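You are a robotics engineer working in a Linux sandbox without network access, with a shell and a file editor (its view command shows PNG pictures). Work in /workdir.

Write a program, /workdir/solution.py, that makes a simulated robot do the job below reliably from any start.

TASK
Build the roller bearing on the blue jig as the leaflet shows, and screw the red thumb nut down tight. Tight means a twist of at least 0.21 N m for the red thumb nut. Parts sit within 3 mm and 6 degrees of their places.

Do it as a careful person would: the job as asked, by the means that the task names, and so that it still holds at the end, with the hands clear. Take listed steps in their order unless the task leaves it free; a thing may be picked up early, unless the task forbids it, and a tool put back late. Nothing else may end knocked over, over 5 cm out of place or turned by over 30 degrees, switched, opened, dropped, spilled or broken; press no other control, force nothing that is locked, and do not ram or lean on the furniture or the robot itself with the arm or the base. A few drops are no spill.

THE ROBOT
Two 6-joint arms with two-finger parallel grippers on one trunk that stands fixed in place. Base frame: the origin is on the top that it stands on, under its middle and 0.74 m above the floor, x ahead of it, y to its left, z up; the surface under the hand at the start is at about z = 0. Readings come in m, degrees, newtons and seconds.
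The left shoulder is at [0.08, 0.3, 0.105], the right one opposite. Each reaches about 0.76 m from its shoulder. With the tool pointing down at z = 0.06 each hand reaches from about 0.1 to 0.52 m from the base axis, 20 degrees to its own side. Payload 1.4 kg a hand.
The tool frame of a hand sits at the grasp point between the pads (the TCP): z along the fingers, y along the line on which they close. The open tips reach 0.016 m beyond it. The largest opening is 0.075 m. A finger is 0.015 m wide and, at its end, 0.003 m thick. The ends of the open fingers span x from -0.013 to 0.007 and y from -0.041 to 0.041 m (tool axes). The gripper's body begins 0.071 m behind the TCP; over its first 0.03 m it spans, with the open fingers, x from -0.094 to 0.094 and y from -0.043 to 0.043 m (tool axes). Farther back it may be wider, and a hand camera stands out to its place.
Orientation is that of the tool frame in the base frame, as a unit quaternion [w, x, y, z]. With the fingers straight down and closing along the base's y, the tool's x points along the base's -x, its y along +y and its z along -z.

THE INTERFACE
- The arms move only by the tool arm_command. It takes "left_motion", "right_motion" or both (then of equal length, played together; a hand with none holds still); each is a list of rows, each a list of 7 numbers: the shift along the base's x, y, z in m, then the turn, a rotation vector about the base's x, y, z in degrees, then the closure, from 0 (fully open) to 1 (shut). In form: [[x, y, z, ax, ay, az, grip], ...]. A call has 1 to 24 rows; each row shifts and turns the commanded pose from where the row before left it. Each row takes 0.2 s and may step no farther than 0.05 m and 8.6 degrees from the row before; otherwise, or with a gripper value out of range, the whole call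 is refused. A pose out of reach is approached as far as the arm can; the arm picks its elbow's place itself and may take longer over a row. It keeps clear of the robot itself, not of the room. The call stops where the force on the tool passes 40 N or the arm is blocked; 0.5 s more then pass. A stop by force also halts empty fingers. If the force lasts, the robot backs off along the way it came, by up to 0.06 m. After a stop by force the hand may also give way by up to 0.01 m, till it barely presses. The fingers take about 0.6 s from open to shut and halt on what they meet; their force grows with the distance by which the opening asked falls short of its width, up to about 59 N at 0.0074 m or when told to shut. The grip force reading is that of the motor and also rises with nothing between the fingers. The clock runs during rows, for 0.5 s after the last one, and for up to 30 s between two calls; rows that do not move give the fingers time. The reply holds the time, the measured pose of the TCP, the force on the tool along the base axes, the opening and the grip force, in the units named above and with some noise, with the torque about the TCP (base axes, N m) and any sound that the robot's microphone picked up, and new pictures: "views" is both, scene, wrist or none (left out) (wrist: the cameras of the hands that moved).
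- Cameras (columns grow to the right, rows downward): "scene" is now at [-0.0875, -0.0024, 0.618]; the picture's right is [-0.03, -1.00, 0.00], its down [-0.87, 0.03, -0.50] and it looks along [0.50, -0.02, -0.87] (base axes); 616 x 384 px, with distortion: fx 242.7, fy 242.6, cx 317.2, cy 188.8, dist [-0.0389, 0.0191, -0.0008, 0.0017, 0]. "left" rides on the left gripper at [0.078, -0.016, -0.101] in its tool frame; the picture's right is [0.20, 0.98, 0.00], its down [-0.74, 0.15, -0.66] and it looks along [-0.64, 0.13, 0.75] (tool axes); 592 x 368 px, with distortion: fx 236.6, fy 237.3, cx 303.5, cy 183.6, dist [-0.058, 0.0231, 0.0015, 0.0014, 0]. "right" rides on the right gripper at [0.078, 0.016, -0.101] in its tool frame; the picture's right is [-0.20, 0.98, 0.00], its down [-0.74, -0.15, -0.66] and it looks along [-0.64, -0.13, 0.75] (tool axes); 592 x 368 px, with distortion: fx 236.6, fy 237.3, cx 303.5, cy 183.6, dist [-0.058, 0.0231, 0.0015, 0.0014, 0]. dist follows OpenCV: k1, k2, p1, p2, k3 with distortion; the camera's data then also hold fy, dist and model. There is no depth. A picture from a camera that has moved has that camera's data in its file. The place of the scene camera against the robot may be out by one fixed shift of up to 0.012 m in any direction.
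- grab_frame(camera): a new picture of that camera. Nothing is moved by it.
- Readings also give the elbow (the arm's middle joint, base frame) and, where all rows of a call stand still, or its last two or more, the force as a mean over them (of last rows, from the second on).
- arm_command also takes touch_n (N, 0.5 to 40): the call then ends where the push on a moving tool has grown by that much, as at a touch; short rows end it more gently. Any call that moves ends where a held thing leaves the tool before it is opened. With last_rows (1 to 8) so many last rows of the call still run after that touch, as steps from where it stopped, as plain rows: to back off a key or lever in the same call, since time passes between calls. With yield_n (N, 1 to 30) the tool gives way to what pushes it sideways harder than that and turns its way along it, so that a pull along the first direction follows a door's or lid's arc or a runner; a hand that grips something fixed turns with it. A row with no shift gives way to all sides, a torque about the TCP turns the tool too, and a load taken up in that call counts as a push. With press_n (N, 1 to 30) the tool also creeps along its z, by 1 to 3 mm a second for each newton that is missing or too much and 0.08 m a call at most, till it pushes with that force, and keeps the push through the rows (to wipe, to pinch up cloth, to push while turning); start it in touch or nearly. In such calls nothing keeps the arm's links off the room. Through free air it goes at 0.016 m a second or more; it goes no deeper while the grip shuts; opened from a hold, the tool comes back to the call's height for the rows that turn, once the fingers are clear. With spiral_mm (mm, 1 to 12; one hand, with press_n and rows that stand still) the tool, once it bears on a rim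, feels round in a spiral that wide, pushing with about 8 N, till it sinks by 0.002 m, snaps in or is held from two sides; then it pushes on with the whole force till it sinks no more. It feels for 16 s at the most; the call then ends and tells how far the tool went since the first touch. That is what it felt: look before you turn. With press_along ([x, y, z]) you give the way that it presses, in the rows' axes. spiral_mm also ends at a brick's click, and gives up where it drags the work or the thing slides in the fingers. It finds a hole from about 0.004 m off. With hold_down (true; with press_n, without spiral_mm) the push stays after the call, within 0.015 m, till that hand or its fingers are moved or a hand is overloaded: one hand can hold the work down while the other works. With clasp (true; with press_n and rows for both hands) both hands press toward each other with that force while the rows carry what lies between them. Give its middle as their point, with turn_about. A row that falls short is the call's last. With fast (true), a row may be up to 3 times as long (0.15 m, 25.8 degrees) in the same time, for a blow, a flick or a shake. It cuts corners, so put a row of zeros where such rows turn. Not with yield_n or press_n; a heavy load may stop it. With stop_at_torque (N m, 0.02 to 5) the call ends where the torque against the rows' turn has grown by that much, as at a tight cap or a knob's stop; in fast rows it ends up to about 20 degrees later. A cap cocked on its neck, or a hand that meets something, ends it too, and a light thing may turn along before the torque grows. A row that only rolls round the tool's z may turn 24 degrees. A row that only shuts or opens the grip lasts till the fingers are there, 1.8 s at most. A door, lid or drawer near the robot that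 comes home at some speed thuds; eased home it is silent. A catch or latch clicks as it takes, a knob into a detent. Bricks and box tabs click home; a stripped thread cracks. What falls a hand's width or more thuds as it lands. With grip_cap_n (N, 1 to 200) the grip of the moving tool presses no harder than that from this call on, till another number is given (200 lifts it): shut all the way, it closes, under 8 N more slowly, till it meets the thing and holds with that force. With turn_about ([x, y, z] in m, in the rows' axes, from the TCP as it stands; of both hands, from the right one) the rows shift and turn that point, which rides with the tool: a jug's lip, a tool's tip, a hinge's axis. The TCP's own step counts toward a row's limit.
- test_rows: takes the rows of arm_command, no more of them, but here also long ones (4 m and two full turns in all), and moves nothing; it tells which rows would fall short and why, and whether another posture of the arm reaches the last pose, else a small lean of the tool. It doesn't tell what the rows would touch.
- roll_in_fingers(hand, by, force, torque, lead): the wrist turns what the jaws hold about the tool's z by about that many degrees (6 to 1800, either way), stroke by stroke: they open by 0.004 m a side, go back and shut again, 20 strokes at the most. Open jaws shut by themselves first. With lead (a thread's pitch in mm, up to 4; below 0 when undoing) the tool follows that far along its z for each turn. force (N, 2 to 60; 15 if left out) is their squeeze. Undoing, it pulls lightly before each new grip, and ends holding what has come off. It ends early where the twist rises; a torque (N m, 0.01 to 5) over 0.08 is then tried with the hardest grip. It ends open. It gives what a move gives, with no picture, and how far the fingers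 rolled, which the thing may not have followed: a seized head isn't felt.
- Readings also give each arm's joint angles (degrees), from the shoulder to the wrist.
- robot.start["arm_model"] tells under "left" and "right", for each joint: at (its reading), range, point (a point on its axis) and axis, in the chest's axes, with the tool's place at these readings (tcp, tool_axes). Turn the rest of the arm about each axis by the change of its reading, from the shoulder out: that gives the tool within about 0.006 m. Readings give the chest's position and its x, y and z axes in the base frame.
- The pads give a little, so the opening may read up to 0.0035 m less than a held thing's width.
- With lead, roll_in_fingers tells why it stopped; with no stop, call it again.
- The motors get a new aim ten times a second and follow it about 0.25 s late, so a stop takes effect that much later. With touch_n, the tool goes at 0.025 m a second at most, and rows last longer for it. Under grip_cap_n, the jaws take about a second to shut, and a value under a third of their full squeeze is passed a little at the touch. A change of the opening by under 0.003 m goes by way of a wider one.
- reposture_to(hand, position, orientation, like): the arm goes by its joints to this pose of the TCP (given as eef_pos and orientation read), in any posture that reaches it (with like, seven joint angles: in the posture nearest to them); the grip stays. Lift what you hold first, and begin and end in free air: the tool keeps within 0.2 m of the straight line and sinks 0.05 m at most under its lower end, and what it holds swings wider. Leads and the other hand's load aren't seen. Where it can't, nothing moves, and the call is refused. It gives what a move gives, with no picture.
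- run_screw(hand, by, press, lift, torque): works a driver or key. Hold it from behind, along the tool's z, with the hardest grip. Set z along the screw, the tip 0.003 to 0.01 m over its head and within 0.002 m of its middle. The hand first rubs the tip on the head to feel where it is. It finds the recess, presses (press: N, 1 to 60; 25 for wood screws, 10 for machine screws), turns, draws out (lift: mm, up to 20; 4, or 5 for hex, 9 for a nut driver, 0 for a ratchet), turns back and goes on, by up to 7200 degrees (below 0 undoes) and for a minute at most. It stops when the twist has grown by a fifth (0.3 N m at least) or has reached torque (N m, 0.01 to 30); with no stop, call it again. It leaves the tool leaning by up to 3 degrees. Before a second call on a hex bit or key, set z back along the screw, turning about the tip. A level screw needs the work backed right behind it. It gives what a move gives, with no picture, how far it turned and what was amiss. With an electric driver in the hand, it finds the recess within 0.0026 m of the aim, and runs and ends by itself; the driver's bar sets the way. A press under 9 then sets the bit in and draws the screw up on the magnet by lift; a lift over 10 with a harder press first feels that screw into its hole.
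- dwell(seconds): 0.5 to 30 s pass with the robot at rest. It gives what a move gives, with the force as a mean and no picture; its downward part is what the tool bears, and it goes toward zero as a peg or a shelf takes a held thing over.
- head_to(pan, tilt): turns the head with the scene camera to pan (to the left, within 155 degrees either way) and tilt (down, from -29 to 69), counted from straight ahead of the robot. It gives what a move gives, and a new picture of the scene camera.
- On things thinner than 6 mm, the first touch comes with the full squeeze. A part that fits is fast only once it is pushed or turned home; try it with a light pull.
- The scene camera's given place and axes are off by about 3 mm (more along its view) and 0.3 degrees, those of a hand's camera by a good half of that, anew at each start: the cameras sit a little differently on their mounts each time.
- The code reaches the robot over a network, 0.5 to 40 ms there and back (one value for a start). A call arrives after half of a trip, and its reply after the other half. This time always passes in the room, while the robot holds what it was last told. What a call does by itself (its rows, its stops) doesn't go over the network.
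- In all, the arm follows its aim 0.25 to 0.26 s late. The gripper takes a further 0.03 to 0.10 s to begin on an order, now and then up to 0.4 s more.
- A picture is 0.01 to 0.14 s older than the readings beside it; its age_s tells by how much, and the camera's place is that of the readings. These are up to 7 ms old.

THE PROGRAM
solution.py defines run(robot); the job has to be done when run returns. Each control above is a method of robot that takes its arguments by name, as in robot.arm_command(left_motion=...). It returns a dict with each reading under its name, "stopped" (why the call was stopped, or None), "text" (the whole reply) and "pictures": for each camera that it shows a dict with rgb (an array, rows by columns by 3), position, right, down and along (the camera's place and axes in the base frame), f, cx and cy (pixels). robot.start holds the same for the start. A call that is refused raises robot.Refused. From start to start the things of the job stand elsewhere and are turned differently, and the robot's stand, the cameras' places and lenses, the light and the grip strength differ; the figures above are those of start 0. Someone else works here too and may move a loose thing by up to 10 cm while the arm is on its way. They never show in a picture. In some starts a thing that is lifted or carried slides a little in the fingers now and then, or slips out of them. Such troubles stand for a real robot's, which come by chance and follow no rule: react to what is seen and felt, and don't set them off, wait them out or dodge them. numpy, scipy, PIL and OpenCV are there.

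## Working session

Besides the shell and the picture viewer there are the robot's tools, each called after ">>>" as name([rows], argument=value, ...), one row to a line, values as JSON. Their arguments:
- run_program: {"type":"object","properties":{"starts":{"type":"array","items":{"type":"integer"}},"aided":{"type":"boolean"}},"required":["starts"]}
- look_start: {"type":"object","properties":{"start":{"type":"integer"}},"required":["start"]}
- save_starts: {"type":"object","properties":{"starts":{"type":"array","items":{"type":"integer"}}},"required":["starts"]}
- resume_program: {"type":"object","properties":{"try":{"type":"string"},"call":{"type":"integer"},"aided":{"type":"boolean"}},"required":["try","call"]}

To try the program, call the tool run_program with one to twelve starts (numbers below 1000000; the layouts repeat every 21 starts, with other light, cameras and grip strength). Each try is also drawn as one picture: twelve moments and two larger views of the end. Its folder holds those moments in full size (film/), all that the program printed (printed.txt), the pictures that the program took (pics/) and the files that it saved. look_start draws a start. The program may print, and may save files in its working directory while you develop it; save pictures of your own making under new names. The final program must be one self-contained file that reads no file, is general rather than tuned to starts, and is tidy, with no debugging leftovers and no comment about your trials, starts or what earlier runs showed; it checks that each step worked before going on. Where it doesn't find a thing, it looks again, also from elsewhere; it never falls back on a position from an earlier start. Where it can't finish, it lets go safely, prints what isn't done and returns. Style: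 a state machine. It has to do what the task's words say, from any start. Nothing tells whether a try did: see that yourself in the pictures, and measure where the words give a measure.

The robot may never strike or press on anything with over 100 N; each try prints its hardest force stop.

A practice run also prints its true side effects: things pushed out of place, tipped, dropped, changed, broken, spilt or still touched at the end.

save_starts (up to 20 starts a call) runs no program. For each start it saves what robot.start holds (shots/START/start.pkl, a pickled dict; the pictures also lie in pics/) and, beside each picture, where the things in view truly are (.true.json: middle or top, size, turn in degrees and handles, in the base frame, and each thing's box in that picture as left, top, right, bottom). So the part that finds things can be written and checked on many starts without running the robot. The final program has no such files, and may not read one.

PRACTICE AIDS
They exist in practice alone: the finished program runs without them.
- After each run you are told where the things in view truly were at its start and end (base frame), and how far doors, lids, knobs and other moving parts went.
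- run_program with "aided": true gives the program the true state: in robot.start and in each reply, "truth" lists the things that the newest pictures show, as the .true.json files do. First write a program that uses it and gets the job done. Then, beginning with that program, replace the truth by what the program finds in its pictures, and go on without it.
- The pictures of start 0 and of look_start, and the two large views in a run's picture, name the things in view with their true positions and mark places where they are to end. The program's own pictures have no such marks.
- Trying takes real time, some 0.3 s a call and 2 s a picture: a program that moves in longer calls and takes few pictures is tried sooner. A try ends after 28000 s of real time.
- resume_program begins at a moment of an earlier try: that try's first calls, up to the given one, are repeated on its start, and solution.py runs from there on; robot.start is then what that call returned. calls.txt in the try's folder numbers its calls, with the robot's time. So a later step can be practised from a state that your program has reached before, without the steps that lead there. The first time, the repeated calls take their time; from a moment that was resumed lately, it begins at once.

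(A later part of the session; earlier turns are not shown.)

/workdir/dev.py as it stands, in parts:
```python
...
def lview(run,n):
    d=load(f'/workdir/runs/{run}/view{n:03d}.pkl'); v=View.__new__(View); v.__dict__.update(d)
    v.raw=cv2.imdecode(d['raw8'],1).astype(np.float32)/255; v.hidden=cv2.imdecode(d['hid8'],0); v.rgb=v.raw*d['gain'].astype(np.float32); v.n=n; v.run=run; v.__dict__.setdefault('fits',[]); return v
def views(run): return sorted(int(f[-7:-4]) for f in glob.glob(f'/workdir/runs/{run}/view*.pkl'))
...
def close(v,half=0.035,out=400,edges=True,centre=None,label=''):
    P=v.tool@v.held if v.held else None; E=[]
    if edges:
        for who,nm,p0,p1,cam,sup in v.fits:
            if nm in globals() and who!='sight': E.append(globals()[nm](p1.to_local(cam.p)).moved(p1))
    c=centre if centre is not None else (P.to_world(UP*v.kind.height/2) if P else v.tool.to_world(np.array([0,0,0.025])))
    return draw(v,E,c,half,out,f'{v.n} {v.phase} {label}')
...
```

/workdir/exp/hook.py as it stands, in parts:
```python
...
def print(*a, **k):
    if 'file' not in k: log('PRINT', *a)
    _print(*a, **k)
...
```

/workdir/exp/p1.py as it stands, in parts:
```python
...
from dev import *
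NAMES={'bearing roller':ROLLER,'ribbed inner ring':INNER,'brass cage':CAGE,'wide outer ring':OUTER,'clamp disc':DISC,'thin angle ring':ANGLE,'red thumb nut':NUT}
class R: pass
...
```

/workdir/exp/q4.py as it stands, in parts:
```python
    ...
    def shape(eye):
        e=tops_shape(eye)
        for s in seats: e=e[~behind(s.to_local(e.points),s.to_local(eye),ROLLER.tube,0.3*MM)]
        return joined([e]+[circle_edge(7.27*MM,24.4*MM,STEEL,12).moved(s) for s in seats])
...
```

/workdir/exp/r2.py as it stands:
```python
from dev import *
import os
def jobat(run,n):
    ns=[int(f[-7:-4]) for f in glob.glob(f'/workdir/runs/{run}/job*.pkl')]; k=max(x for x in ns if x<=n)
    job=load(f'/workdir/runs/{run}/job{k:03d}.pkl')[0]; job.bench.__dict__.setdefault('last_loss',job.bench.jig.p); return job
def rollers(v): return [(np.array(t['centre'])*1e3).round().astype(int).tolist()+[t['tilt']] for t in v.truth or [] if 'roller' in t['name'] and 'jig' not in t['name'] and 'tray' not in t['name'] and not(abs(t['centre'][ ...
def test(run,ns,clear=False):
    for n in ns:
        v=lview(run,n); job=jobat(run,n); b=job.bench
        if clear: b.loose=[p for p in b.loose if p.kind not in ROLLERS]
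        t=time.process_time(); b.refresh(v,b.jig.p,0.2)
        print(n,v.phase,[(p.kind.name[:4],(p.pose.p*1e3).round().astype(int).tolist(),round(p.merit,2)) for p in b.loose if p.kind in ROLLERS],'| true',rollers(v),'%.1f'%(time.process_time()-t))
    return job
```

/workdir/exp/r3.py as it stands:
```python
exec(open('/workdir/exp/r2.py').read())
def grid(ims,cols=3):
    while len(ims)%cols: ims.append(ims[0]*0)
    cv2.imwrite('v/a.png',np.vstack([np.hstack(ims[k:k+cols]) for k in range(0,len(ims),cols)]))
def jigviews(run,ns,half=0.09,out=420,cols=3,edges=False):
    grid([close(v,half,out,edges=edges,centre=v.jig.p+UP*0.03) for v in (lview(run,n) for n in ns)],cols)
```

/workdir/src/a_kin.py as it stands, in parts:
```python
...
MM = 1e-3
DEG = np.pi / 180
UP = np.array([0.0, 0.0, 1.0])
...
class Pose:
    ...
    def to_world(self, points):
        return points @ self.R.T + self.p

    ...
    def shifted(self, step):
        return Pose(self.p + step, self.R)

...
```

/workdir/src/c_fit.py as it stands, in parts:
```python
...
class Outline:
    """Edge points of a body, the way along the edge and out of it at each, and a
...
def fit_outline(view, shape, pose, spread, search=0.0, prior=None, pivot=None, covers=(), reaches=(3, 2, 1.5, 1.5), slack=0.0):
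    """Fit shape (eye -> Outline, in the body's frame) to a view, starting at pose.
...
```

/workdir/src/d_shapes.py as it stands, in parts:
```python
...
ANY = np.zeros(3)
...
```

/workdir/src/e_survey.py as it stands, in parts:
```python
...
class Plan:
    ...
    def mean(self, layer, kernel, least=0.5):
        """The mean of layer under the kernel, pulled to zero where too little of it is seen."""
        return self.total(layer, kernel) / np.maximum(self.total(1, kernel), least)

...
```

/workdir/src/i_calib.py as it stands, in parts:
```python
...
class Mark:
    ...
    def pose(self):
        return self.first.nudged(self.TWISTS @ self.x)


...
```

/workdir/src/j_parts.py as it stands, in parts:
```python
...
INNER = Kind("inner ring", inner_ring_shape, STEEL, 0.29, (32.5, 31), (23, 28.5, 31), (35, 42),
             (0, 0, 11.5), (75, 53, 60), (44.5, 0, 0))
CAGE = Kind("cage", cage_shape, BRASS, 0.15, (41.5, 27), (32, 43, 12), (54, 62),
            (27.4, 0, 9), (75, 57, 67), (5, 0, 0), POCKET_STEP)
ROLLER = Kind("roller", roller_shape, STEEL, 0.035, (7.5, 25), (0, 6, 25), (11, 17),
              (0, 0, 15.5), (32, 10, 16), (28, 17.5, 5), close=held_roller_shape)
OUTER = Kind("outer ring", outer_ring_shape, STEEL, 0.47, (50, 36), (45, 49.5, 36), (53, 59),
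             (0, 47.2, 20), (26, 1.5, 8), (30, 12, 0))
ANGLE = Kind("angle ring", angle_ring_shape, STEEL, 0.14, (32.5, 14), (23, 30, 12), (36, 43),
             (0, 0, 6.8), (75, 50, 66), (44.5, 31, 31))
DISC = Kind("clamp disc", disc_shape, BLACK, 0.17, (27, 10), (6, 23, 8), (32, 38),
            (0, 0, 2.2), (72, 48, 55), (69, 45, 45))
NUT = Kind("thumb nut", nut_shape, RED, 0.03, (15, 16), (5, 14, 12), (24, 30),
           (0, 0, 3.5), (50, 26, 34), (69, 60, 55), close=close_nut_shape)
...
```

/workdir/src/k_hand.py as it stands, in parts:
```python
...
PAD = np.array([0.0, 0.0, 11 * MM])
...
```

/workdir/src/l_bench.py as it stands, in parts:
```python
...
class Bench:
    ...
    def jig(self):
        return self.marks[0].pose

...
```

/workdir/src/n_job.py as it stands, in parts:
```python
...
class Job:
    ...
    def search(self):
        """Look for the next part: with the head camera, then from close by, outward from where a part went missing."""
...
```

View /workdir/v/a.png

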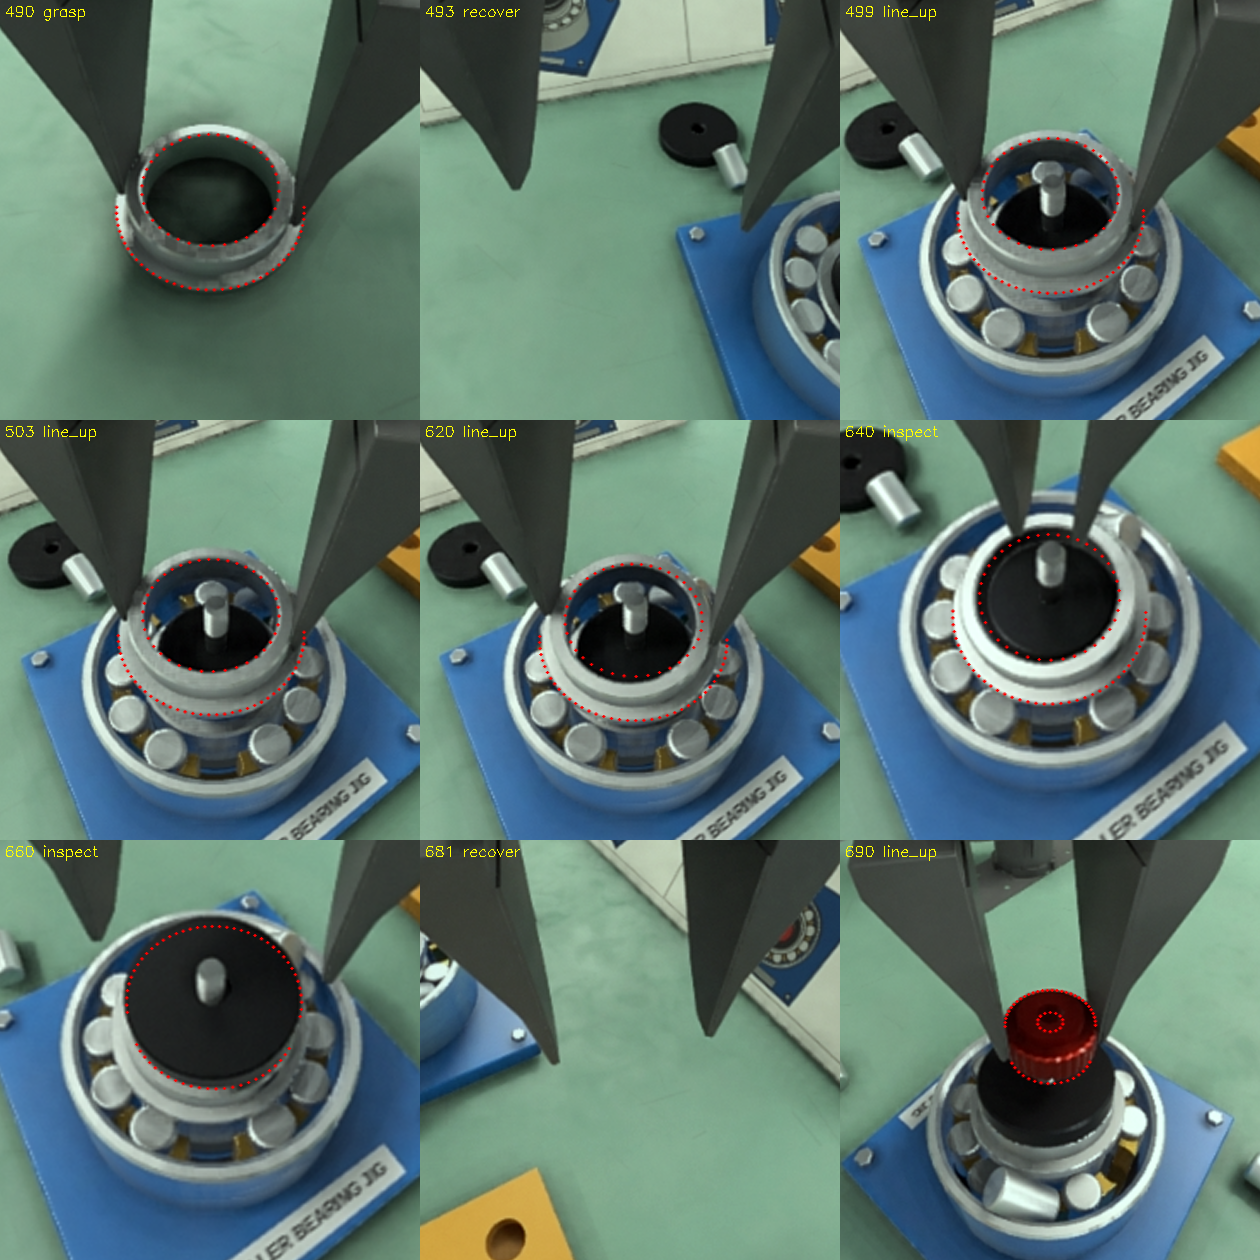

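```bash
cd /workdir; python3 - <<'E'
import re
L=open('runs/029_start105/trace.txt').read().split('\n')
out=[];st=None
for l in L:
    m=re.match(r'\[\s*(\d+)',l)
    if not m or int(m.group(1))<690: continue
    if '==' in l: out.append('\n'+l.split('==')[1].split()[0][:5])
    m=re.search(r'p \[(.*?)\] w ([\d.]+) F \[.*, (.*?)\] T ([-\d.]+)',l)
    if m: out.append('%s/%s'%(m.group(1).split()[2],m.group(4)))
print(' '.join(out).replace('\nscrew','| screw'))
E
sed -n '/\[700 /,/\[706 /p' runs/029_start105/trace.txt | cut -c1-170; ls runs/029_start105/film; grep -l "thumb nut is tight" runs/*/trace.txt
python3 -c "
import cv2,numpy as np,glob
F=sorted(glob.glob('runs/029_start105/film/*'));print([(f,cv2.imread(f).shape) for f in F[-4:]])"
```

```text
109.4/-0.01 
line_ 109./-0.01 109.1/0.01 108.8/-0.03 109./-0.02 109.1/0.0 109.2/-0.03 109.2/-0.01 109.2/-0.02 
inser 102.7/0.0 110.5/0.0 
line_ 110.3/0.03 110.1/0.0 
inser 102.4/0.0 110.6/-0.02 
line_ 
inser 95.1/-0.01 | screw 93.6/0.03 93.5/0.05 
regri 93.2/-0.07 92.2/-0.02 92.6/-0.02 | screw 94.3/0.02 94.7/0.03 
regri 93./-0.05 92.4/-0.04 92.4/-0.04 | screw 92.9/0.05 93.2/0.03 
regri 92.5/-0.02 93.4/0.01 93.5/-0.03 | screw 95.3/0.03 95.3/0.06 
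regri 91.8/-0.04 92.2/-0.02 92.4/-0.05 | screw 94.4/0.04 94.5/0.03 
regri 92.3/-0.03 92.2/-0.03 92.3/0.01 | screw 92.2/0.08 92.9/0.07 
regri 91.7/-0.03 92.3/-0.05 92.5/-0.05 | screw 94./0.06 94.2/0.02 94.2/0.04 94.1/0.05 94.2/0.03 94.1/0.02 
regri 91.2/-0.02 92.8/-0.03 93.2/-0.05 | screw 92.8/0.03 93./0.08 93.4/0.07 93.7/0.01 93.6/0.03 94./0.03 94.1/0.04 93.7/0.03 93.8/0.03 93.8/0.05 
regri 92.1/-0.05 92.1/0.0 92.3/-0.01 | screw 91.9/0.02 92./0.04 92.3/0.03 92.6/0.02 92.5/0.03 93.4/0.02 93.4/0.04 93.4/0.04 93.4/0.03 93.6/0.03 
regri 91.8/-0.04 92.8/-0.04 92.6/0.0 | screw 92.4/0.02 92.7/0.03 93.2/0.04 93.6/0.06 93.6/0.06 93.9/0.04 94.1/0.03 94./0.09 93.9/0.02 93.7/0.05 
regri 92./-0.02 92.2/-0.05 92./-0.03 | screw 91.9/0.02 91.8/0.05 92.3/0.02 92.7/0.01 92.7/0.02 93.2/0.03 93.1/0.06 92.8/0.04 92.7/0.06 92.8/0.02 
regri 91.6/-0.03 92.3/-0.05 92.1/-0.05 | screw 91.9/0.01 91.9/-0.02 92.1/0.01 92.5/0.02 92.3/0.08 93.1/0.07 92.6/0.04 92.1/0.03 92.3/0.05 92.1/-0.01 
regri 92.3/-0.06 91.1/-0.05 91.5/-0.03 | screw 91.2/0.1 91./0.03 91.1/0.06 91.3/0.09 91.1/0.05 91.5/0.02 91.3/0.05 91.1/0.01 91.1/0.04 91.1/0.05 
regri 92./-0.03 91.5/-0.03 91.4/-0.01 | screw 90.9/0.02 90.8/0.05 90.8/0.02 90.6/0.02 90.4/0.02 90.7/0.03 90.6/0.03 90.5/0.05 90.6/0.03 90.3/0.04 
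regri 91.1/-0.03 91.3/0.0 91.3/-0.06 | screw 91.1/0.01 91./0.03 91.1/0.05 90.9/0.03 91.1/0.07 91.2/0.06 91.1/0.03 90.9/0.03 90.7/0.05 90.7/0.01 
regri 91.4/-0.03 91.2/-0.03 91.2/-0.04 | screw 91./0.02 91.1/0.07 91.3/0.03 91.3/0.05 91./0.05 91.2/0.06 91.2/0.04 91.1/-0.02 91./0.02 90.8/0.06 
regri 91.3/-0.06 90.3/-0.02 90./-0.05 | screw 89.9/0.04 90.1/0.04 90.2/0.05 90.2/0.04 90.1/0.04 90.3/0.09 90.3/-0.03 90.1/0.05 89.7/0.04 89.8/0.04 
regri 90.5/-0.06 90.9/-0.03 90.5/-0.05 | screw 90.5/0.05 90.5/0.05 90.8/0.04 90.6/0.05 90.7/0.04 90.9/0.01 90.7/0.02 90.4/0.01 89.9/0.05 90.2/0.04 
regri 90.8/-0.03 91.1/-0.02 90.8/-0.02 | screw 90.7/0.04 91./0.03 91.1/0.08 91./0.04 90.9/0.03 91.1/0.04 91.1/0.06 90.9/0.02 90.4/0.02 90.4/0.05 
give_ 106.7/-0.01 148.2/-0.03 148.6/-0.04
[700 1555.5]     arm_command right 8 p [272.6  71.9 110.5] w 30.6 F [1.0, 1.4, 0.7] T 0.0 4.2s
[700 1555.5]       miss [ 0.09 -0.    0.23 -0.23 -0.13  0.1 ] mm [-0.25  0.28 -0.9 ]
[700 1555.5] == line_up 17
[700 1555.5]       fit sight jig_shape sup 1.00 n 59 d [-0.37  0.06  0.27] [ 0.45  0.59 -0.08]
[700 1555.5]       look bias [ 0.21  0.12 -0.42] [-0.05 -0.05  0.09]
[700 1555.5]       fit measure_held close_nut_shape sup 0.49 n 23 d [ 0.11 -0.03 -0.27] [-0.06 -0.08 -0.  ]
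[700 1555.5]       swung [0.86 0.03 0.12] part-goal [0.53 0.15 6.16] tilt [-0.67 -0.77] q [ 64.1   36.24 -30.71  81.77   4.81 -77.09]
[701 1556.9]     arm_command right 3 p [272.   72.1 110.3] w 30.6 F [1.0, 0.6, -0.3] T 0.03 1.9s
[702 1558.1]     arm_command right 3 p [271.2  72.3 110.1] w 30.6 F [0.0, 0.1, -0.5] T 0.0 1.6s
[702 1558.1]       trim miss [-0.86 -0.03  0.06]
[702 1558.1] == insert 17
[702 1558.1]       swung [ 1.15  0.05 -0.31] part-goal [-0.65  0.97  8.07] tilt [-0.32 -0.98] q [ 64.12  36.3  -30.76  81.84   5.23 -77.07]
[703 1560.6]     arm_command right 9 p [271.6  71.8 102.4] w 30.6 F [-1.3, 0.1, 1.4] T 0.0 3.4s
[703 1560.6]       miss [ 0.13 -0.81 -0.34  0.32 -0.05  0.11] mm [-0.72  0.36  7.26]
[704 1562.9]     arm_command right 8 p [272.6  71.3 110.6] w 30.6 F [0.1, 3.0, 0.8] T -0.02 4.4s
[704 1562.9]       miss [-0.   -0.13  0.35 -0.29  0.1  -0.  ] mm [-0.27  0.09 -0.66]
[704 1562.9] == line_up 17
[704 1562.9]       fit sight jig_shape sup 1.00 n 59 d [-0.31  0.09  0.47] [ 0.57  0.48 -0.12]
[704 1562.9]       look bias [ 0.18  0.11 -0.62] [-0.07 -0.03  0.08]
[704 1562.9]       fit measure_held close_nut_shape sup 0.51 n 24 d [ 0.13 -0.06 -0.27] [-0.06 -0.08 -0.  ]
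[704 1562.9]       swung [ 0.85 -0.04 -0.07] part-goal [-0.19  0.16  5.99] tilt [-0.24 -0.98] q [ 63.87  36.07 -30.5   81.72   5.3  -77.36]
[704 1562.9]       trim miss [-0.85  0.04  0.07]
[704 1562.9] == insert 17
[704 1562.9]       swung [ 1.13 -0.06 -0.07] part-goal [-0.19  0.16  7.99] tilt [-0.24 -0.98] q [ 63.87  36.07 -30.5   81.72   5.3  -77.36]
[705 1565.7]     arm_command right 9 p [272.4  71.7  95.1] w 30.6 F [0.5, 1.5, 0.5] T -0.01 3.6s
[705 1565.7]       miss [ 0.09  0.38 -0.53  0.42 -0.03 -0.07] mm [-0.38  0.55 -0.35]
[705 1565.7] == screw 17
[706 1570.7]     arm_command right 21 p [270.9  70.   93.6] w 30.6 F [1.8, 0.7, 1.3] T 0.03 18.3s
00_0s.png
01_75s.png
02_129s.png
03_266s.png
04_417s.png
05_642s.png
06_888s.png
07_944s.png
08_1163s.png
09_1517s.png
10_1688s.png
11_2037s.png
runs/024_start1/trace.txt
[('runs/029_start105/film/08_1163s.png', (400, 640, 3)), ('runs/029_start105/film/09_1517s.png', (400, 640, 3)), ('runs/029_start105/film/10_1688s.png', (400, 640, 3)), ('runs/029_start105/film/11_2037s.png', (400, 640, 3))]
```

```bash
cd /workdir; cat > exp/nut.py <<'E'
import re,sys
def nut(run):
    L=open(f'runs/{run}/trace.txt').read().split('\n')
    out=[];on=False
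    for l in L:
        if re.search('== (insert|screw) 17',l): on=True
        if not on: continue
        if '==' in l: out.append('\n'+l.split('==')[1].split()[0][:5])
        m=re.search(r'p \[(.*?)\] w ([\d.]+) F \[.*, (.*?)\] T ([-\d.]+).* ([\d.]+)s$',l)
        if m: out.append('%s/%s/%s/%.0fs'%(m.group(1).split()[2],m.group(3),m.group(4),float(m.group(5))))
    print(' '.join(out).replace('\nscrew','| screw'))
for r in sys.argv[1:]: nut(r)
E
python3 exp/nut.py 024_start1 023_start1 | cut -c1-260; python3 -c "
import cv2,numpy as np
ims=[cv2.resize(cv2.imread('runs/029_start105/film/'+f)[190:310,100:220],None,fx=4,fy=4,interpolation=cv2.INTER_CUBIC) for f in ('10_1688s.png','11_2037s.png')]
cv2.imwrite('v/a.png',np.hstack(ims))"; ls runs/029_start105/pics | tail -3; cat runs/029_start105/printed.txt | head -3; tail -3 runs/029_start105/calls.txt
```

```text
inser 93.1/2.2/-0.04/4s | screw 92.7/3.2/0.07/4s 92.9/4.7/0.03/3s 92.6/5.7/0.0/3s 92.5/4.2/0.01/3s 92.2/5.8/0.05/3s 92.1/5.3/0.05/4s 
regri 91./1.1/-0.02/6s 91./0.9/-0.01/3s 91./0.5/-0.02/2s | screw 90.4/1.2/0.05/4s 90.3/1.3/0.06/4s 90.1/0.8/0.05/4s 89.6/0.6/0.04/4s 89.7/1.2/0.05/3s 89.7/0.9/0.07/3s 89.7/1.7/0.04/3s 89.5/2.6/0.07/3s 89.7/3.6/0.05/4s 89.5/2.5/0.06/3s 
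regri 89./0.7/-0.01/6s 89.6/1.7/0.0/4s 89.7/-0.6/-0.03/2s | screw 89.1/0.4/0.05/3s 88.9/0.6/0.04/4s 88.7/1.3/0.06/3s 88.4/0.2/0.07/4s 88.6/0.1/0.05/3s 88.5/0.3/0.05/4s 88.4/1.2/0.06/4s 88.3/0.6/0.04/4s 88.2/2.2/0.08/4s 88.1/0.7/0.08/3s 
regri 89.5/1.5/0.0/6s 90.3/1.2/-0.04/3s 90.3/0.6/0.07/2s | screw 89.7/0.8/0.03/4s 89.8/0.5/0.06/4s 89.7/1.5/0.01/4s 89.7/0.4/0.06/4s 89.7/1.3/0.03/4s 89.7/2.6/0.07/4s 89.6/2.5/0.05/4s 89.7/2.8/0.03/4s 89.5/2.6/0.04/4s 89.7/1.2/0.06/3s 
regri 89./1.3/0.03/6s 90./0.7/-0.05/4s 90.1/0.9/-0.06/2s | screw 89.4/-0.3/0.05/4s 89.3/0.8/0.04/3s 89./0.5/0.03/4s 89.2/0.9/0.04/3s 89./-0.4/0.07/3s 89.1/2.2/0.04/3s 89./2.2/0.05/4s 88.9/1.7/0.07/3s 89./0.2/0.06/3s 89.1/2.8/0.09/3s 
regri 89.8/1.6/-0.03/6s 89.8/0.5/-0.04/3s 89.6/-0.3/-0.01/2s | screw 89./-0.3/0.07/3s 89./0.8/0.02/3s 88.8/0.6/0.05/3s 88.6/1.4/0.04/3s 88.4/1.0/0.08/3s 88.5/1.2/0.05/3s 88.5/2.4/0.09/3s 88.3/1.4/0.04/3s 88.4/2.1/0.06/3s 88.3/3.1/0.06/3s 
regri 89.1/0.9/-0.03/6s 89.6/0.6/-0.05/4s 89.4/0.2/-0.04/2s | screw 88.8/1.4/0.06/3s 88.7/0.5/0.08/3s 88.4/1.8/0.03/3s 88.3/1.2/0.07/3s 88.3/0.1/0.05/3s 88.2/1.8/0.04/3s 88.2/0.7/0.08/4s 88./1.0/0.05/5s 88.1/0.8/0.05/4s 87.8/0.0/0.03/4s 
regri 88.1/2.2/-0.03/6s 89./-0.1/-0.02/4s 89.3/-0.8/-0.05/3s | screw 88.5/0.4/0.03/4s 88.2/1.9/0.08/4s 88./1.1/0.06/4s 87.9/-0.1/0.07/4s 87.6/-0.4/0.04/4s 87.8/2.3/0.05/4s 87.6/1.9/0.06/4s 87.4/1.6/0.06/4s 87.5/0.1/0.06/4s 87.3/1.6/0.07/4s 
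regri 87.3/0.6/-0.02/6s 88.4/0.0/0.0/3s 88.6/0.0/0.0/3s | screw 87.7/0.4/0.03/4s 87.7/0.1/0.03/4s 87.5/0.4/0.03/5s 87.2/-0.3/0.05/4s 87.1/0.3/0.06/4s 87.1/1.5/0.05/4s 87.1/2.3/0.06/4s 86.9/0.8/0.04/4s 86.8/0.8/0.04/4s 86.7/0.6/0.05/4s 
regri 88.7/0.9/-0.01/6s 87.7/0.4/-0.01/3s 87.8/0.6/-0.02/2s | screw 87.3/0.3/0.04/5s 87.1/1.6/0.07/4s 86.9/1.7/0.08/4s 86.9/0.5/0.07/4s 86.7/0.2/0.14/5s 86.8/1.7/0.4/6s 86.7/1.3/0.53/5s 86.6/0.8/0.55/4s 
relea 107.9/0.3/-0.07/5s 
inspe 
choos 
finis 148.5/0.6/-0.02/5s
| screw 89.4/0.5/-0.02/1s 87.5/-0.6/0.02/3s 87.6/0.1/0.09/2s 87.6/0.1/0.18/4s 87.5/0.4/0.19/3s 87.5/0.7/0.17/4s 87.5/-0.8/0.28/4s 87.5/0.1/0.31/5s 87.5/0.0/0.4/4s 87.6/0.5/0.55/4s 87.5/0.5/0.47/4s 87.5/0.0/0.54/4s 87.4/-0.1/0.58/4s 87.4/0.0/0.71/4s 87.4/-0.1/0
761_right.png
765_right.json
765_right.png
Setback: the outer ring has shifted in the fingers
Setback: the outer ring has shifted in the fingers
Setback: the left arm stopped: stopped in row 15 (left hand): the held thing left the tool; the commanded pose is now the measured one
898 2030.5 s arm_command
899 2036.0 s arm_command
900 2036.7 s arm_command
```

View /workdir/v/a.png

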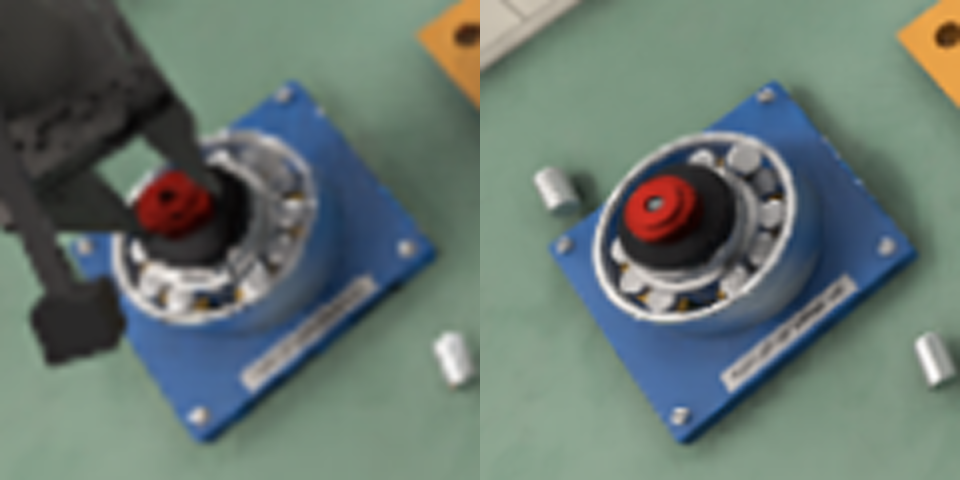

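```bash
cd /workdir; python3 -c "
exec(open('exp/r3.py').read())
run='029_start105'
ims=[]
for n,c in ((668,(0.3595,-0.286)),(678,(0.3595,-0.286)),(686,(0.376,-0.202)),(688,(0.376,-0.202)),(689,None),(704,None)):
    v=lview(run,n); ims.append(close(v,0.03,400,centre=np.array([*c,0.008]) if c else None,edges=False))
    print(n,v.phase,[(t['name'],t['centre'],t['tilt']) for t in v.truth if 'roller' not in t['name']],[(f[0],round(f[5],2)) for f in v.fits if f[0] not in ('sight',)])
grid(ims)
"; sed -n '/\[678 /,/\[681 /p' runs/029_start105/trace.txt | cut -c1-200; cat runs/029_start105/pics/765_right.json | head -c 600; ls runs/029_start105/pics | grep -c true
```

```text
668 approach [('ribbed inner ring', [0.27, 0.07, 0.028], 0), ('brass cage', [0.27, 0.07, 0.025], 0), ('wide outer ring', [0.271, 0.069, 0.03], 0), ('thin angle ring', [0.27, 0.07, 0.053], 7)] []
678 grasp [('ribbed inner ring', [0.27, 0.07, 0.028], 0), ('brass cage', [0.27, 0.07, 0.025], 0), ('wide outer ring', [0.271, 0.069, 0.03], 0), ('thin angle ring', [0.27, 0.07, 0.053], 7)] [('grasp', 0.91)]
686 approach [('ribbed inner ring', [0.27, 0.07, 0.028], 0), ('brass cage', [0.27, 0.07, 0.025], 0), ('wide outer ring', [0.271, 0.069, 0.03], 0), ('thin angle ring', [0.27, 0.07, 0.053], 7), ('clamp disc', [0.27, 0.07, 0.065], 7)] []
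688 grasp [('ribbed inner ring', [0.27, 0.07, 0.028], 0), ('brass cage', [0.27, 0.07, 0.025], 0), ('wide outer ring', [0.271, 0.069, 0.03], 0), ('thin angle ring', [0.27, 0.07, 0.053], 7), ('clamp disc', [0.27, 0.07, 0.065], 7)] [('grasp', 0.51)]
689 carry [('ribbed inner ring', [0.27, 0.07, 0.028], 0), ('brass cage', [0.27, 0.07, 0.025], 0), ('wide outer ring', [0.271, 0.069, 0.03], 0), ('thin angle ring', [0.27, 0.07, 0.053], 7)] [('measure_held', 0.49)]
704 line_up [('ribbed inner ring', [0.27, 0.07, 0.028], 0), ('brass cage', [0.27, 0.07, 0.025], 0), ('wide outer ring', [0.271, 0.069, 0.03], 0), ('thin angle ring', [0.27, 0.07, 0.053], 7)] [('measure_held', 0.51)]
[678 1500.8]     arm_command right 1 p [ 353.4 -282.8   18.7] w 30.2 F [-1.1, 0.0, -0.3] T 0.01 3.2s
[678 1500.8]       fit sight tray_shape sup 0.96 n 23 d [ 0.08  0.22 -2.86] [-0.61  2.28 -0.08]
[678 1500.8]       look bias [-0.  0. -0.] [ 0. -0. -0.]
[678 1500.8]       fit grasp close_nut_shape sup 0.91 n 40 d [ 0.35 -0.24 -0.37] [-0.01  0.06 -0.  ]
[678 1500.8]       held [-1.46  0.09 18.94] [ -3.8   -0.83 -57.16] vs plan [-1.86 -0.22 -1.53]
[678 1500.8] == carry 17
[679 1505.0]     arm_command right 23 p [360.4 -67.9  99.2] w 0.0 F [2.6, 0.8, 0.8] T -0.02 STOP stopped in row 16 (right hand): the held thing left the tool; the commanded pose is now the measured on
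[679 1505.0] PRINT Setback: the right arm stopped: stopped in row 16 (right hand): the held thing left the tool; the commanded pose is now the measured one
[679 1505.0] == recover 17
[680 1505.8]     reposture_to right 0 p [361.2 -69.5  98.6] w 0.0 F [1.1, 0.1, -0.1] T -0.03 0.9s
[681 1508.0]     arm_command right 6 p [361.  -70.1 108.5] w 49.5 F [-1.2, 0.2, -1.5] T 0.02 3.0s
{"position": [0.3292, 0.0021, 0.2027], "right": [-0.7701, -0.6379, -0.0057], "down": [-0.4385, 0.5227, 0.7311], "along": [-0.4633, 0.5655, -0.6823], "f": 236.6, "cx": 303.5, "cy": 183.6, "fy": 237.3, "dist": [-0.058, 0.0231, 0.0015, 0.0014, 0], "model": "radial", "age_s": 0.041}0
```

View /workdir/v/a.png

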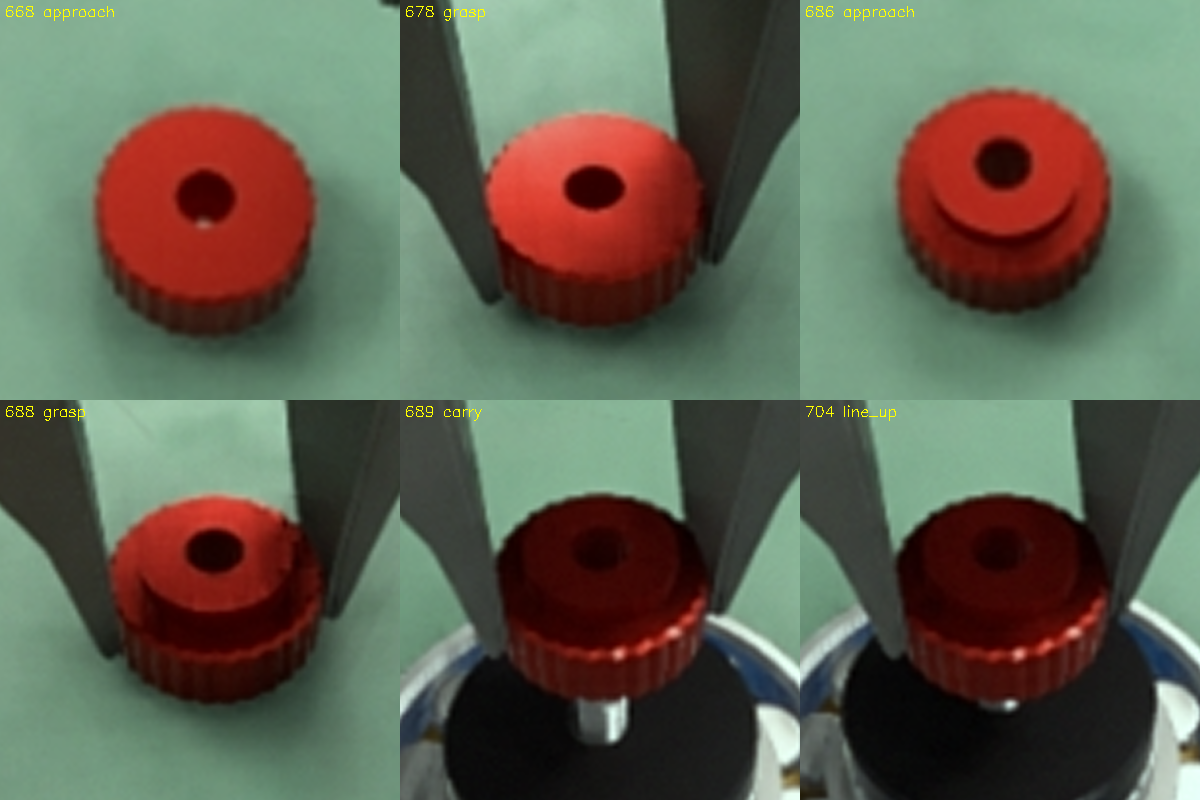

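```bash
cd /workdir; grep -h "fit seated" runs/02[0-9]*/trace.txt | awk '{for(i=1;i<=NF;i++) if($i=="seated"){k=$(i+1); s[k]=s[k]" "$(i+3)}} END{for(k in s) print k, s[k]}'; grep -h "fit measure_held" runs/02[0-9]*/trace.txt | awk '{for(i=1;i<=NF;i++) if($i=="measure_held"){k=$(i+1); s[k]=s[k]" "$(i+3)}} END{for(k in s) print k, s[k]}' | cut -c1-700; sed -n '/\[640 /,/\[645 /p' runs/029_start105/trace.txt | grep -v "fit sight\|look bias"| cut -c1-170
```

```text
cage_shape  0.95 0.94
angle_ring_shape  0.63
inner_ring_shape  0.88 1.00
disc_shape  0.41
outer_ring_shape  0.90
roller_shape  1.00 0.73 1.00 0.88 1.00 0.12 0.75 0.71 1.00 0.90 0.96 1.00 0.95 0.92 0.54 0.92 0.95 1.00 1.00 1.00 0.85 1.00 0.79 0.29 0.25 0.96 1.00 0.96 0.71 0.95
close_nut_shape  0.80
cage_shape  0.90 0.84 0.91 0.86
angle_ring_shape  0.71 0.67 0.69 0.65 0.53 0.51 0.68 0.66 0.70 0.67 0.70 0.67 0.60 0.52 0.57 0.51 0.56 0.53 0.56 0.51 0.22 0.41 0.39
inner_ring_shape  0.61 0.72 0.70 0.80 0.78
disc_shape  0.62 0.65
outer_ring_shape  0.31 0.32 0.79 0.82
nut_shape  0.64 0.57 0.54
close_nut_shape  0.78 0.78 0.91 0.49 0.53 0.49 0.51
held_roller_shape  0.86 0.89 0.96 0.86 0.94 0.94 1.00 0.97 1.00 0.33 0.22 0.93 0.93 0.89 1.00 0.96 0.81 1.00 0.75 0.59 0.52 0.84 0.92 1.00 0.93 0.93 0.93 0.93 1.00 0.88 0.96 0.96 0.96 0.92 0.92 1.00 0.92 1.00 1.00 1.00 0.46 0.43 0.41 0.42 0.34 0.92 0.93 1.00 0.92 1.00 1.00 0.85 0.81 1.00 1.00 0.93 0.81 0.85 0.81 0.83 0.69 0.93 0.76 0.80 0.96 0.93 0.90 0.68 0.93 1.00 0.92 0.92 0.88 0.83 0.96 0.96 0.96 0.75 0.86
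[640 1423.6]     arm_command left 7 p [269.9  75.2 111.3] w 13.2 F [-0.3, 0.8, -1.4] T 0.02 3.7s
[640 1423.6]       miss [ 0.09 -0.51  0.44 -0.26 -0.07  0.03] mm [-0.39  0.82  0.76]
[640 1423.6] == inspect 15
[640 1423.6]       fit seated angle_ring_shape sup 0.63 n 46 d [ 0.9  -0.04 -0.03] [-0.01  0.   -0.  ]
[640 1423.6] == choose 16
[640 1423.6]    built [('inn', array([-0.  ,  0.93]), -0.0), ('cag', array([0.48, 0.54]), -0.3)] jig [274.35  69.74   0.  ] -0.5
[640 1423.6]    move ('left', 'clamp disc', array([414.08, 100.  ,   0.  ]), 'pitch 0', 'cost 0.02', 'q', array([-31.71,  41.33, -29.99,  80.5 ,  -0.75,  25.99]), 'direct
[640 1423.6] == approach 16
[641 1426.3]     arm_command left 8 p [408.5 106.3  70.3] w 72.2 F [-2.0, 0.9, -1.7] T 0.03 3.7s
[641 1426.3]       miss [-0.08  0.53  0.25 -0.14  0.13 -0.28] mm [-0.85  0.12 -4.44]
[641 1426.3] == grasp 16
[642 1428.9]     arm_command left 9 p [396.2 107.8  28.8] w 72.4 F [-0.6, -1.0, 6.5] T -0.02 2.9s
[642 1428.9]       miss [-0.   -0.57 -0.79  3.95 -1.78 -0.  ] mm [-12.8    1.76   9.57]
[642 1428.9] PRINT Setback: the fingers did not get down beside the clamp disc
[642 1428.9] == recover 16
[643 1431.8]     arm_command left 11 p [396.4 109.3 112.7] w 72.0 F [-1.4, 0.0, 0.5] T 0.01 4.4s
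[643 1431.8]       miss [-0.   -0.26  0.3  -0.28  0.05  0.06] mm [0.19 0.1  0.4 ]
[643 1431.8] == choose 16
[643 1431.8]    built [('inn', array([-0.  ,  0.93]), -0.0), ('cag', array([0.48, 0.54]), -0.3)] jig [274.24  69.79   0.  ] -0.5
[643 1431.8]    move ('left', 'clamp disc', array([413.96,  99.79,   0.  ]), 'pitch 0', 'cost 0.01', 'q', array([-27.45,  42.61, -32.16,  81.41,  -0.74, -14.74]), 'direct
[643 1431.8] == approach 16
[644 1434.8]     arm_command left 9 p [409.4 105.5  70.3] w 72.0 F [-1.5, 1.7, 0.0] T -0.02 3.7s
[644 1434.8]       miss [ 0.01  0.42  0.38 -0.27  0.01  0.35] mm [-0.41  0.61 -4.36]
[644 1434.8] == choose 16
[644 1434.8]    built [('inn', array([-0.  ,  0.93]), -0.0), ('cag', array([0.48, 0.54]), -0.3)] jig [274.21  69.78   0.  ] -0.5
[644 1434.8]    move ('left', 'clamp disc', array([414.24,  99.69,   0.  ]), 'pitch 0', 'cost 0.02', 'q', array([-31.72,  41.4 , -30.12,  80.63,  -0.74,  26.  ]), 'direct
[644 1434.8] == approach 16
[645 1437.6]     arm_command left 9 p [408.8 104.9  74.3] w 72.0 F [-0.8, 0.3, -0.4] T -0.01 3.7s
```

```bash
cd /workdir; cat > exp/r4.py <<'E'
exec(open('/workdir/exp/r3.py').read())
def anyof(shape):
    def f(eye):
        e=shape(eye); return Outline(e.points,e.along,e.out,ANY)
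    return f
def meas(v,shape,pose,doubt=None):
    doubt=doubt or [0.5,0.5,0.3,2 if v.kind is OUTER else 0.2,1 if v.kind is CAGE else 0.3,0.2]
    tool=v.tool; spread = np.kron(np.eye(2), tool.R) * doubt * np.repeat([MM, DEG], 3)
    return fit_outline(v, shape, pose, spread, pivot=tool.to_world(PAD))
NAME={INNER:'inner',ANGLE:'angle',DISC:'disc',OUTER:'outer',CAGE:'cage',NUT:'nut',ROLLER:'bearing roller'}
def cmp(runs,kinds,shapes):
  for run in runs:
    V=[lview(run,n) for n in views(run)]
    inner=[np.array(t['centre']) for v in V for t in v.truth or [] if 'inner' in t['name'] and abs(t['centre'][2]-0.028)<0.001]
    J=np.mean(inner,0)*[1,1,0] if inner else None
    for v in V:
        F=[f for f in v.fits if f[0]=='measure_held']
        if not F or v.kind not in kinds: continue
        t=[t for t in v.truth or [] if NAME[v.kind] in t['name']]; o=[]
        for s in shapes(v.kind):
            f=meas(v,s,F[0][2]); d=(np.array(t[0]['centre'])-(f.pose.to_world(UP*v.kind.height/2)-v.jig.p+J))@v.tool.R*1e3 if t and J is not None else np.zeros(3)
            o.append('%.2f %s'%(f.support,d.round(1)))
        print(run[:3],v.n,v.kind.name[:5],t[0]['tilt'] if t else '',' | '.join(o))
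E
python3 -c "
exec(open('exp/r4.py').read())
cmp(['029_start105','027_start105','027_start109','022_start1'],(INNER,ANGLE,DISC,OUTER),lambda k:(k.close,anyof(k.close)))
"
```

```text
029 463 outer 3 0.31 [0.7 1.5 8.6] | 0.36 [3.  1.4 8.3]
029 471 outer 4 0.33 [1.5 0.8 7.4] | 0.49 [1.6 0.8 6.2]
029 478 outer 1 0.79 [-0.6  0.7  2.5] | 0.80 [-0.6  0.7  2.5]
029 479 outer 2 0.82 [-0.7  1.4  1.7] | 0.86 [-0.7  1.4  1.7]
029 498 angle 2 0.71 [-0.3 -0.3  2.6] | 0.74 [-0.1 -0.4  2.4]
029 499 angle 1 0.67 [-0.4  0.4  1.9] | 0.78 [-0.3  0.2  1.8]
029 503 angle 5 0.69 [-1.2  0.2  1.6] | 0.76 [-1.   0.1  1.5]
029 508 angle 5 0.64 [-1.2  0.6  1.8] | 0.72 [-1.2  0.5  1.8]
029 512 angle 6 0.53 [-1.1  0.2  2.6] | 0.63 [-1.   0.1  2.5]
029 518 angle 6 0.51 [-1.4 -0.   2.4] | 0.70 [-1.1 -0.3  2.5]
029 530 angle 1 0.68 [-0.5 -0.3  1.8] | 0.88 [-0.4 -0.5  1.7]
029 531 angle 2 0.66 [ 0.4 -0.   1. ] | 0.76 [ 0.6 -0.1  1. ]
029 535 angle 1 0.70 [-0.2 -0.2  1. ] | 0.82 [-0.2 -0.2  1. ]
029 539 angle 2 0.67 [0.1 0.1 1.2] | 0.74 [0.2 0.  1.2]
029 544 angle 5 0.68 [-0.9  0.1  2. ] | 0.73 [-0.9  0.1  2. ]
029 552 angle 5 0.67 [-0.8  0.1  1.4] | 0.68 [-0.8  0.   1.5]
029 555 angle 5 0.61 [-0.1  0.3  1.7] | 0.64 [-0.1  0.2  1.7]
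029 565 angle 2 0.52 [-1.3  0.3  4.1] | 0.50 [-0.4 -0.   4.9]
029 566 angle 0 0.57 [-1.8  0.4  4.5] | 0.53 [-0.7 -0.   5.7]
029 570 angle 9 0.48 [-2.   0.1  4. ] | 0.56 [-2.  -0.2  4.1]
029 574 angle 9 0.56 [-2.2 -0.1  4.5] | 0.68 [-2.3 -0.2  4.6]
029 582 angle 9 0.53 [-2.4  0.1  4.3] | 0.61 [-2.4  0.1  4.3]
029 590 angle 9 0.56 [-2.4  0.2  4.4] | 0.66 [-2.2  0.   4.2]
029 615 angle 2 0.51 [-1.9  0.6  5.8] | 0.62 [-1.2  0.1  6.9]
029 616 angle 1 0.22 [-1.2  0.6  6.5] | 0.52 [-0.3  0.3  6.8]
029 620 angle 10 0.41 [-2.6  1.5  6.5] | 0.44 [-1.9  0.4  6.1]
029 629 angle 9 0.41 [-2.5  1.1  6.5] | 0.45 [ 1.  -0.5  7.2]
029 652 clamp  0.62 [0. 0. 0.] | 0.94 [0. 0. 0.]
029 653 clamp  0.65 [0. 0. 0.] | 0.85 [0. 0. 0.]
027 18 inner 2 0.61 [ 0.2 -1.4 -0.4] | 0.75 [ 0.3 -1.3 -0.4]
027 19 inner 1 0.72 [ 0.5 -0.6 -0.2] | 0.80 [ 0.6 -0.5 -0.2]
027 19 inner 0 0.70 [-0.7 -0.9  0.8] | 0.85 [ 0.4 -0.8  0.2]
027 20 inner 1 0.80 [-0.1 -0.7 -0. ] | 0.80 [-0.1 -0.7 -0. ]
027 25 inner 1 0.78 [-0.4 -0.6 -0.2] | 0.84 [-0.4 -0.7 -0.2]
```

```bash
cd /workdir; cat >> exp/r4.py <<'E'
def multi(runs,kinds,shapes,sz=1.0):
  for run in runs:
    V=[lview(run,n) for n in views(run)]
    inner=[np.array(t['centre']) for v in V for t in v.truth or [] if 'inner' in t['name'] and abs(t['centre'][2]-0.028)<0.001]
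    J=np.mean(inner,0)*[1,1,0] if inner else None
    for v in V:
        F=[f for f in v.fits if f[0]=='measure_held']
        if not F or v.kind not in kinds or v.phase!='carry' and v.n not in (19,479,499,566,616,653,690): continue
        t=[t for t in v.truth or [] if NAME[v.kind] in t['name']]
        for s in shapes(v.kind):
          o=[]
          for slide in (0,3,6):
            f=meas(v,s,F[0][2].shifted(-UP*slide*MM),[1 if slide else 0.5,0.5,sz,2 if v.kind is OUTER else 0.2,3 if slide else 1,0.2]); d=(np.array(t[0]['centre'])-(f.pose.to_world(UP*v.kind.height/2)-v.jig.p+J))@v.tool.R*1e3 if t and J is not None else (F[0][2].p-f.pose.p)@v.tool.R*1e3
            o.append('%.2f %4.1f %4.1f %4.1f t%.0f'%(f.support,*d,np.arccos(f.pose.R[2,2])/DEG))
          print(run[:3],v.n,v.kind.name[:5],t[0]['tilt'] if t else '',' | '.join(o))
E
python3 -c "
exec(open('exp/r4.py').read())
multi(['029_start105','027_start105','027_start109','022_start1'],(INNER,ANGLE,DISC,OUTER,CAGE),lambda k:(k.close,anyof(k.close)))
"
```

```text
029 463 outer 3 0.34  1.6  1.0  7.8 t3 | 0.43 -0.4  0.9  4.0 t3 | 0.78 -0.7  0.3  2.2 t2
029 463 outer 3 0.32  3.0  1.5  8.3 t1 | 0.57  0.5  0.6  4.8 t2 | 0.65  1.1  0.5  3.1 t2
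029 471 outer 4 0.35  2.2  0.5  7.3 t2 | 0.42  0.7  1.0  3.4 t3 | 0.79 -0.0 -0.1  1.2 t3
029 471 outer 4 0.52  1.8  0.8  6.2 t2 | 0.55  1.6  0.0  3.3 t1 | 0.56  2.9  0.9  1.4 t4
029 478 outer 1 0.78 -0.6  0.6  2.3 t1 | 0.82 -0.3  0.0  1.7 t1 | 0.51 -0.8 -0.2  0.3 t2
029 478 outer 1 0.84 -0.6  0.6  2.3 t1 | 0.77 -0.7  0.4  1.6 t2 | 0.33 -0.9  0.7 -2.7 t1
029 479 outer 2 0.79 -0.6  1.2  1.5 t2 | 0.78 -0.3  0.6  0.7 t2 | 0.48 -1.1  0.6 -0.5 t3
029 479 outer 2 0.87 -0.7  1.3  1.6 t1 | 0.79 -0.7  0.9  0.7 t1 | 0.38 -0.9  1.4 -3.7 t2
029 498 angle 2 0.68 -0.5 -0.2  3.1 t1 | 0.68 -0.3 -0.1  1.5 t3 | 0.29  0.4  0.0 -3.8 t2
029 498 angle 2 0.71 -0.2 -0.4  2.7 t0 | 0.66 -0.6 -0.0  0.9 t4 | 0.57  0.3 -0.0 -3.8 t2
029 499 angle 1 0.68 -0.4  0.4  1.9 t2 | 0.76 -0.4  0.5  0.9 t1 | 0.55 -0.6  0.6  0.0 t6
029 499 angle 1 0.74 -0.2  0.2  1.6 t2 | 0.75  0.1  0.4  0.3 t1 | 0.64 -0.5  0.6 -0.3 t7
029 530 angle 1 0.65 -0.8 -0.1  2.5 t1 | 0.68 -0.6 -0.0  1.1 t3 | 0.34  0.4 -0.3 -4.5 t1
029 530 angle 1 0.80 -0.7 -0.3  2.2 t1 | 0.74 -0.5 -0.2  1.1 t2 | 0.52 -0.1 -0.4 -4.3 t2
029 565 angle 2 0.64 -0.5 -0.3  2.3 t1 | 0.66 -0.4 -0.3  2.2 t1 | 0.66 -0.2 -0.4  1.8 t1
029 565 angle 2 0.71  0.1 -0.2  4.8 t5 | 0.77 -0.2 -0.5  1.8 t1 | 0.78 -0.0 -0.6  1.6 t1
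029 566 angle 0 0.58 -0.9 -0.3  2.3 t1 | 0.58 -0.8 -0.3  1.6 t0 | 0.58 -0.6 -0.3  1.3 t0
029 566 angle 0 0.69 -0.4 -0.0  5.0 t6 | 0.73 -0.6 -0.3  1.4 t0 | 0.73 -0.5 -0.4  1.1 t0
029 615 angle 2 0.74 -1.1 -0.0  3.1 t2 | 0.77 -1.0 -0.0  2.8 t2 | 0.76 -0.8 -0.1  2.5 t2
029 615 angle 2 0.72 -0.0 -0.0  4.8 t4 | 0.75  0.2 -0.4  1.3 t1 | 0.85 -0.7 -0.2  2.3 t2
029 616 angle 1 0.65 -0.6 -0.3  2.8 t1 | 0.71 -0.5 -0.3  2.5 t1 | 0.69 -0.4 -0.3  1.9 t0
029 616 angle 1 0.71  0.3 -0.2  4.8 t7 | 0.79 -0.3 -0.4  2.3 t1 | 0.74 -0.1 -0.4  1.6 t1
029 652 clamp  0.62  0.1 -0.1 -0.1 t1 | 0.62  0.5 -0.1 -0.7 t2 | 0.10  0.7 -1.2 -5.1 t0
029 652 clamp  0.94 -0.0 -0.1 -0.0 t1 | 0.94  0.5 -0.1 -0.7 t2 | 0.61  1.2 -0.5 -3.5 t0
029 653 clamp  0.65  0.2 -0.1 -0.2 t2 | 0.65  0.5 -0.1 -0.8 t3 | 0.10  1.5 -0.6 -5.4 t3
029 653 clamp  0.88  0.2 -0.1 -0.3 t2 | 0.88  0.5 -0.1 -0.8 t3 | 0.30  1.2 -0.8 -4.5 t5
027 18 inner 2 0.59  0.1 -1.4 -0.2 t2 | 0.50 -1.9 -0.7  1.1 t4 | 0.42  0.2 -1.1 -5.2 t5
027 18 inner 2 0.75  0.1 -1.3 -0.1 t2 | 0.51 -0.7 -0.6 -2.6 t7 | 0.55 -0.3 -1.1 -3.8 t5
027 19 inner 1 0.71  0.3 -0.6  0.1 t0 | 0.39 -0.9 -0.2 -1.4 t2 | 0.38  0.3 -0.4 -4.7 t2
027 19 inner 1 0.78  0.4 -0.5  0.1 t0 | 0.58 -0.3 -0.4 -3.0 t2 | 0.58 -0.2 -0.4 -3.3 t2
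027 35 cage 1 0.88 -0.1 -0.3 -0.1 t1 | 0.86 -0.1 -0.4 -0.2 t1 | 0.87 -0.0 -0.4 -0.4 t1
027 35 cage 1 0.90  0.0 -0.4 -0.4 t1 | 0.87  0.0 -0.4 -0.4 t1 | 0.84  0.1 -0.3 -0.6 t1
027 19 inner 0 0.76 -0.6 -0.8  0.6 t1 | 0.38 -1.2 -0.9 -1.7 t2 | 0.39 -0.1 -1.0 -5.0 t3
027 19 inner 0 0.83  0.5 -0.8  0.1 t1 | 0.61 -1.1 -0.9 -2.0 t3 | 0.60 -0.1 -1.1 -5.1 t3
027 40 cage 1 0.91 -0.2 -0.4  0.3 t1 | 0.91 -0.2 -0.4  0.2 t1 | 0.89 -0.2 -0.5 -0.0 t1
027 40 cage 1 0.87 -0.2 -0.5  0.4 t1 | 0.86 -0.2 -0.5  0.3 t1 | 0.73 -0.1 -0.6 -1.9 t0
```

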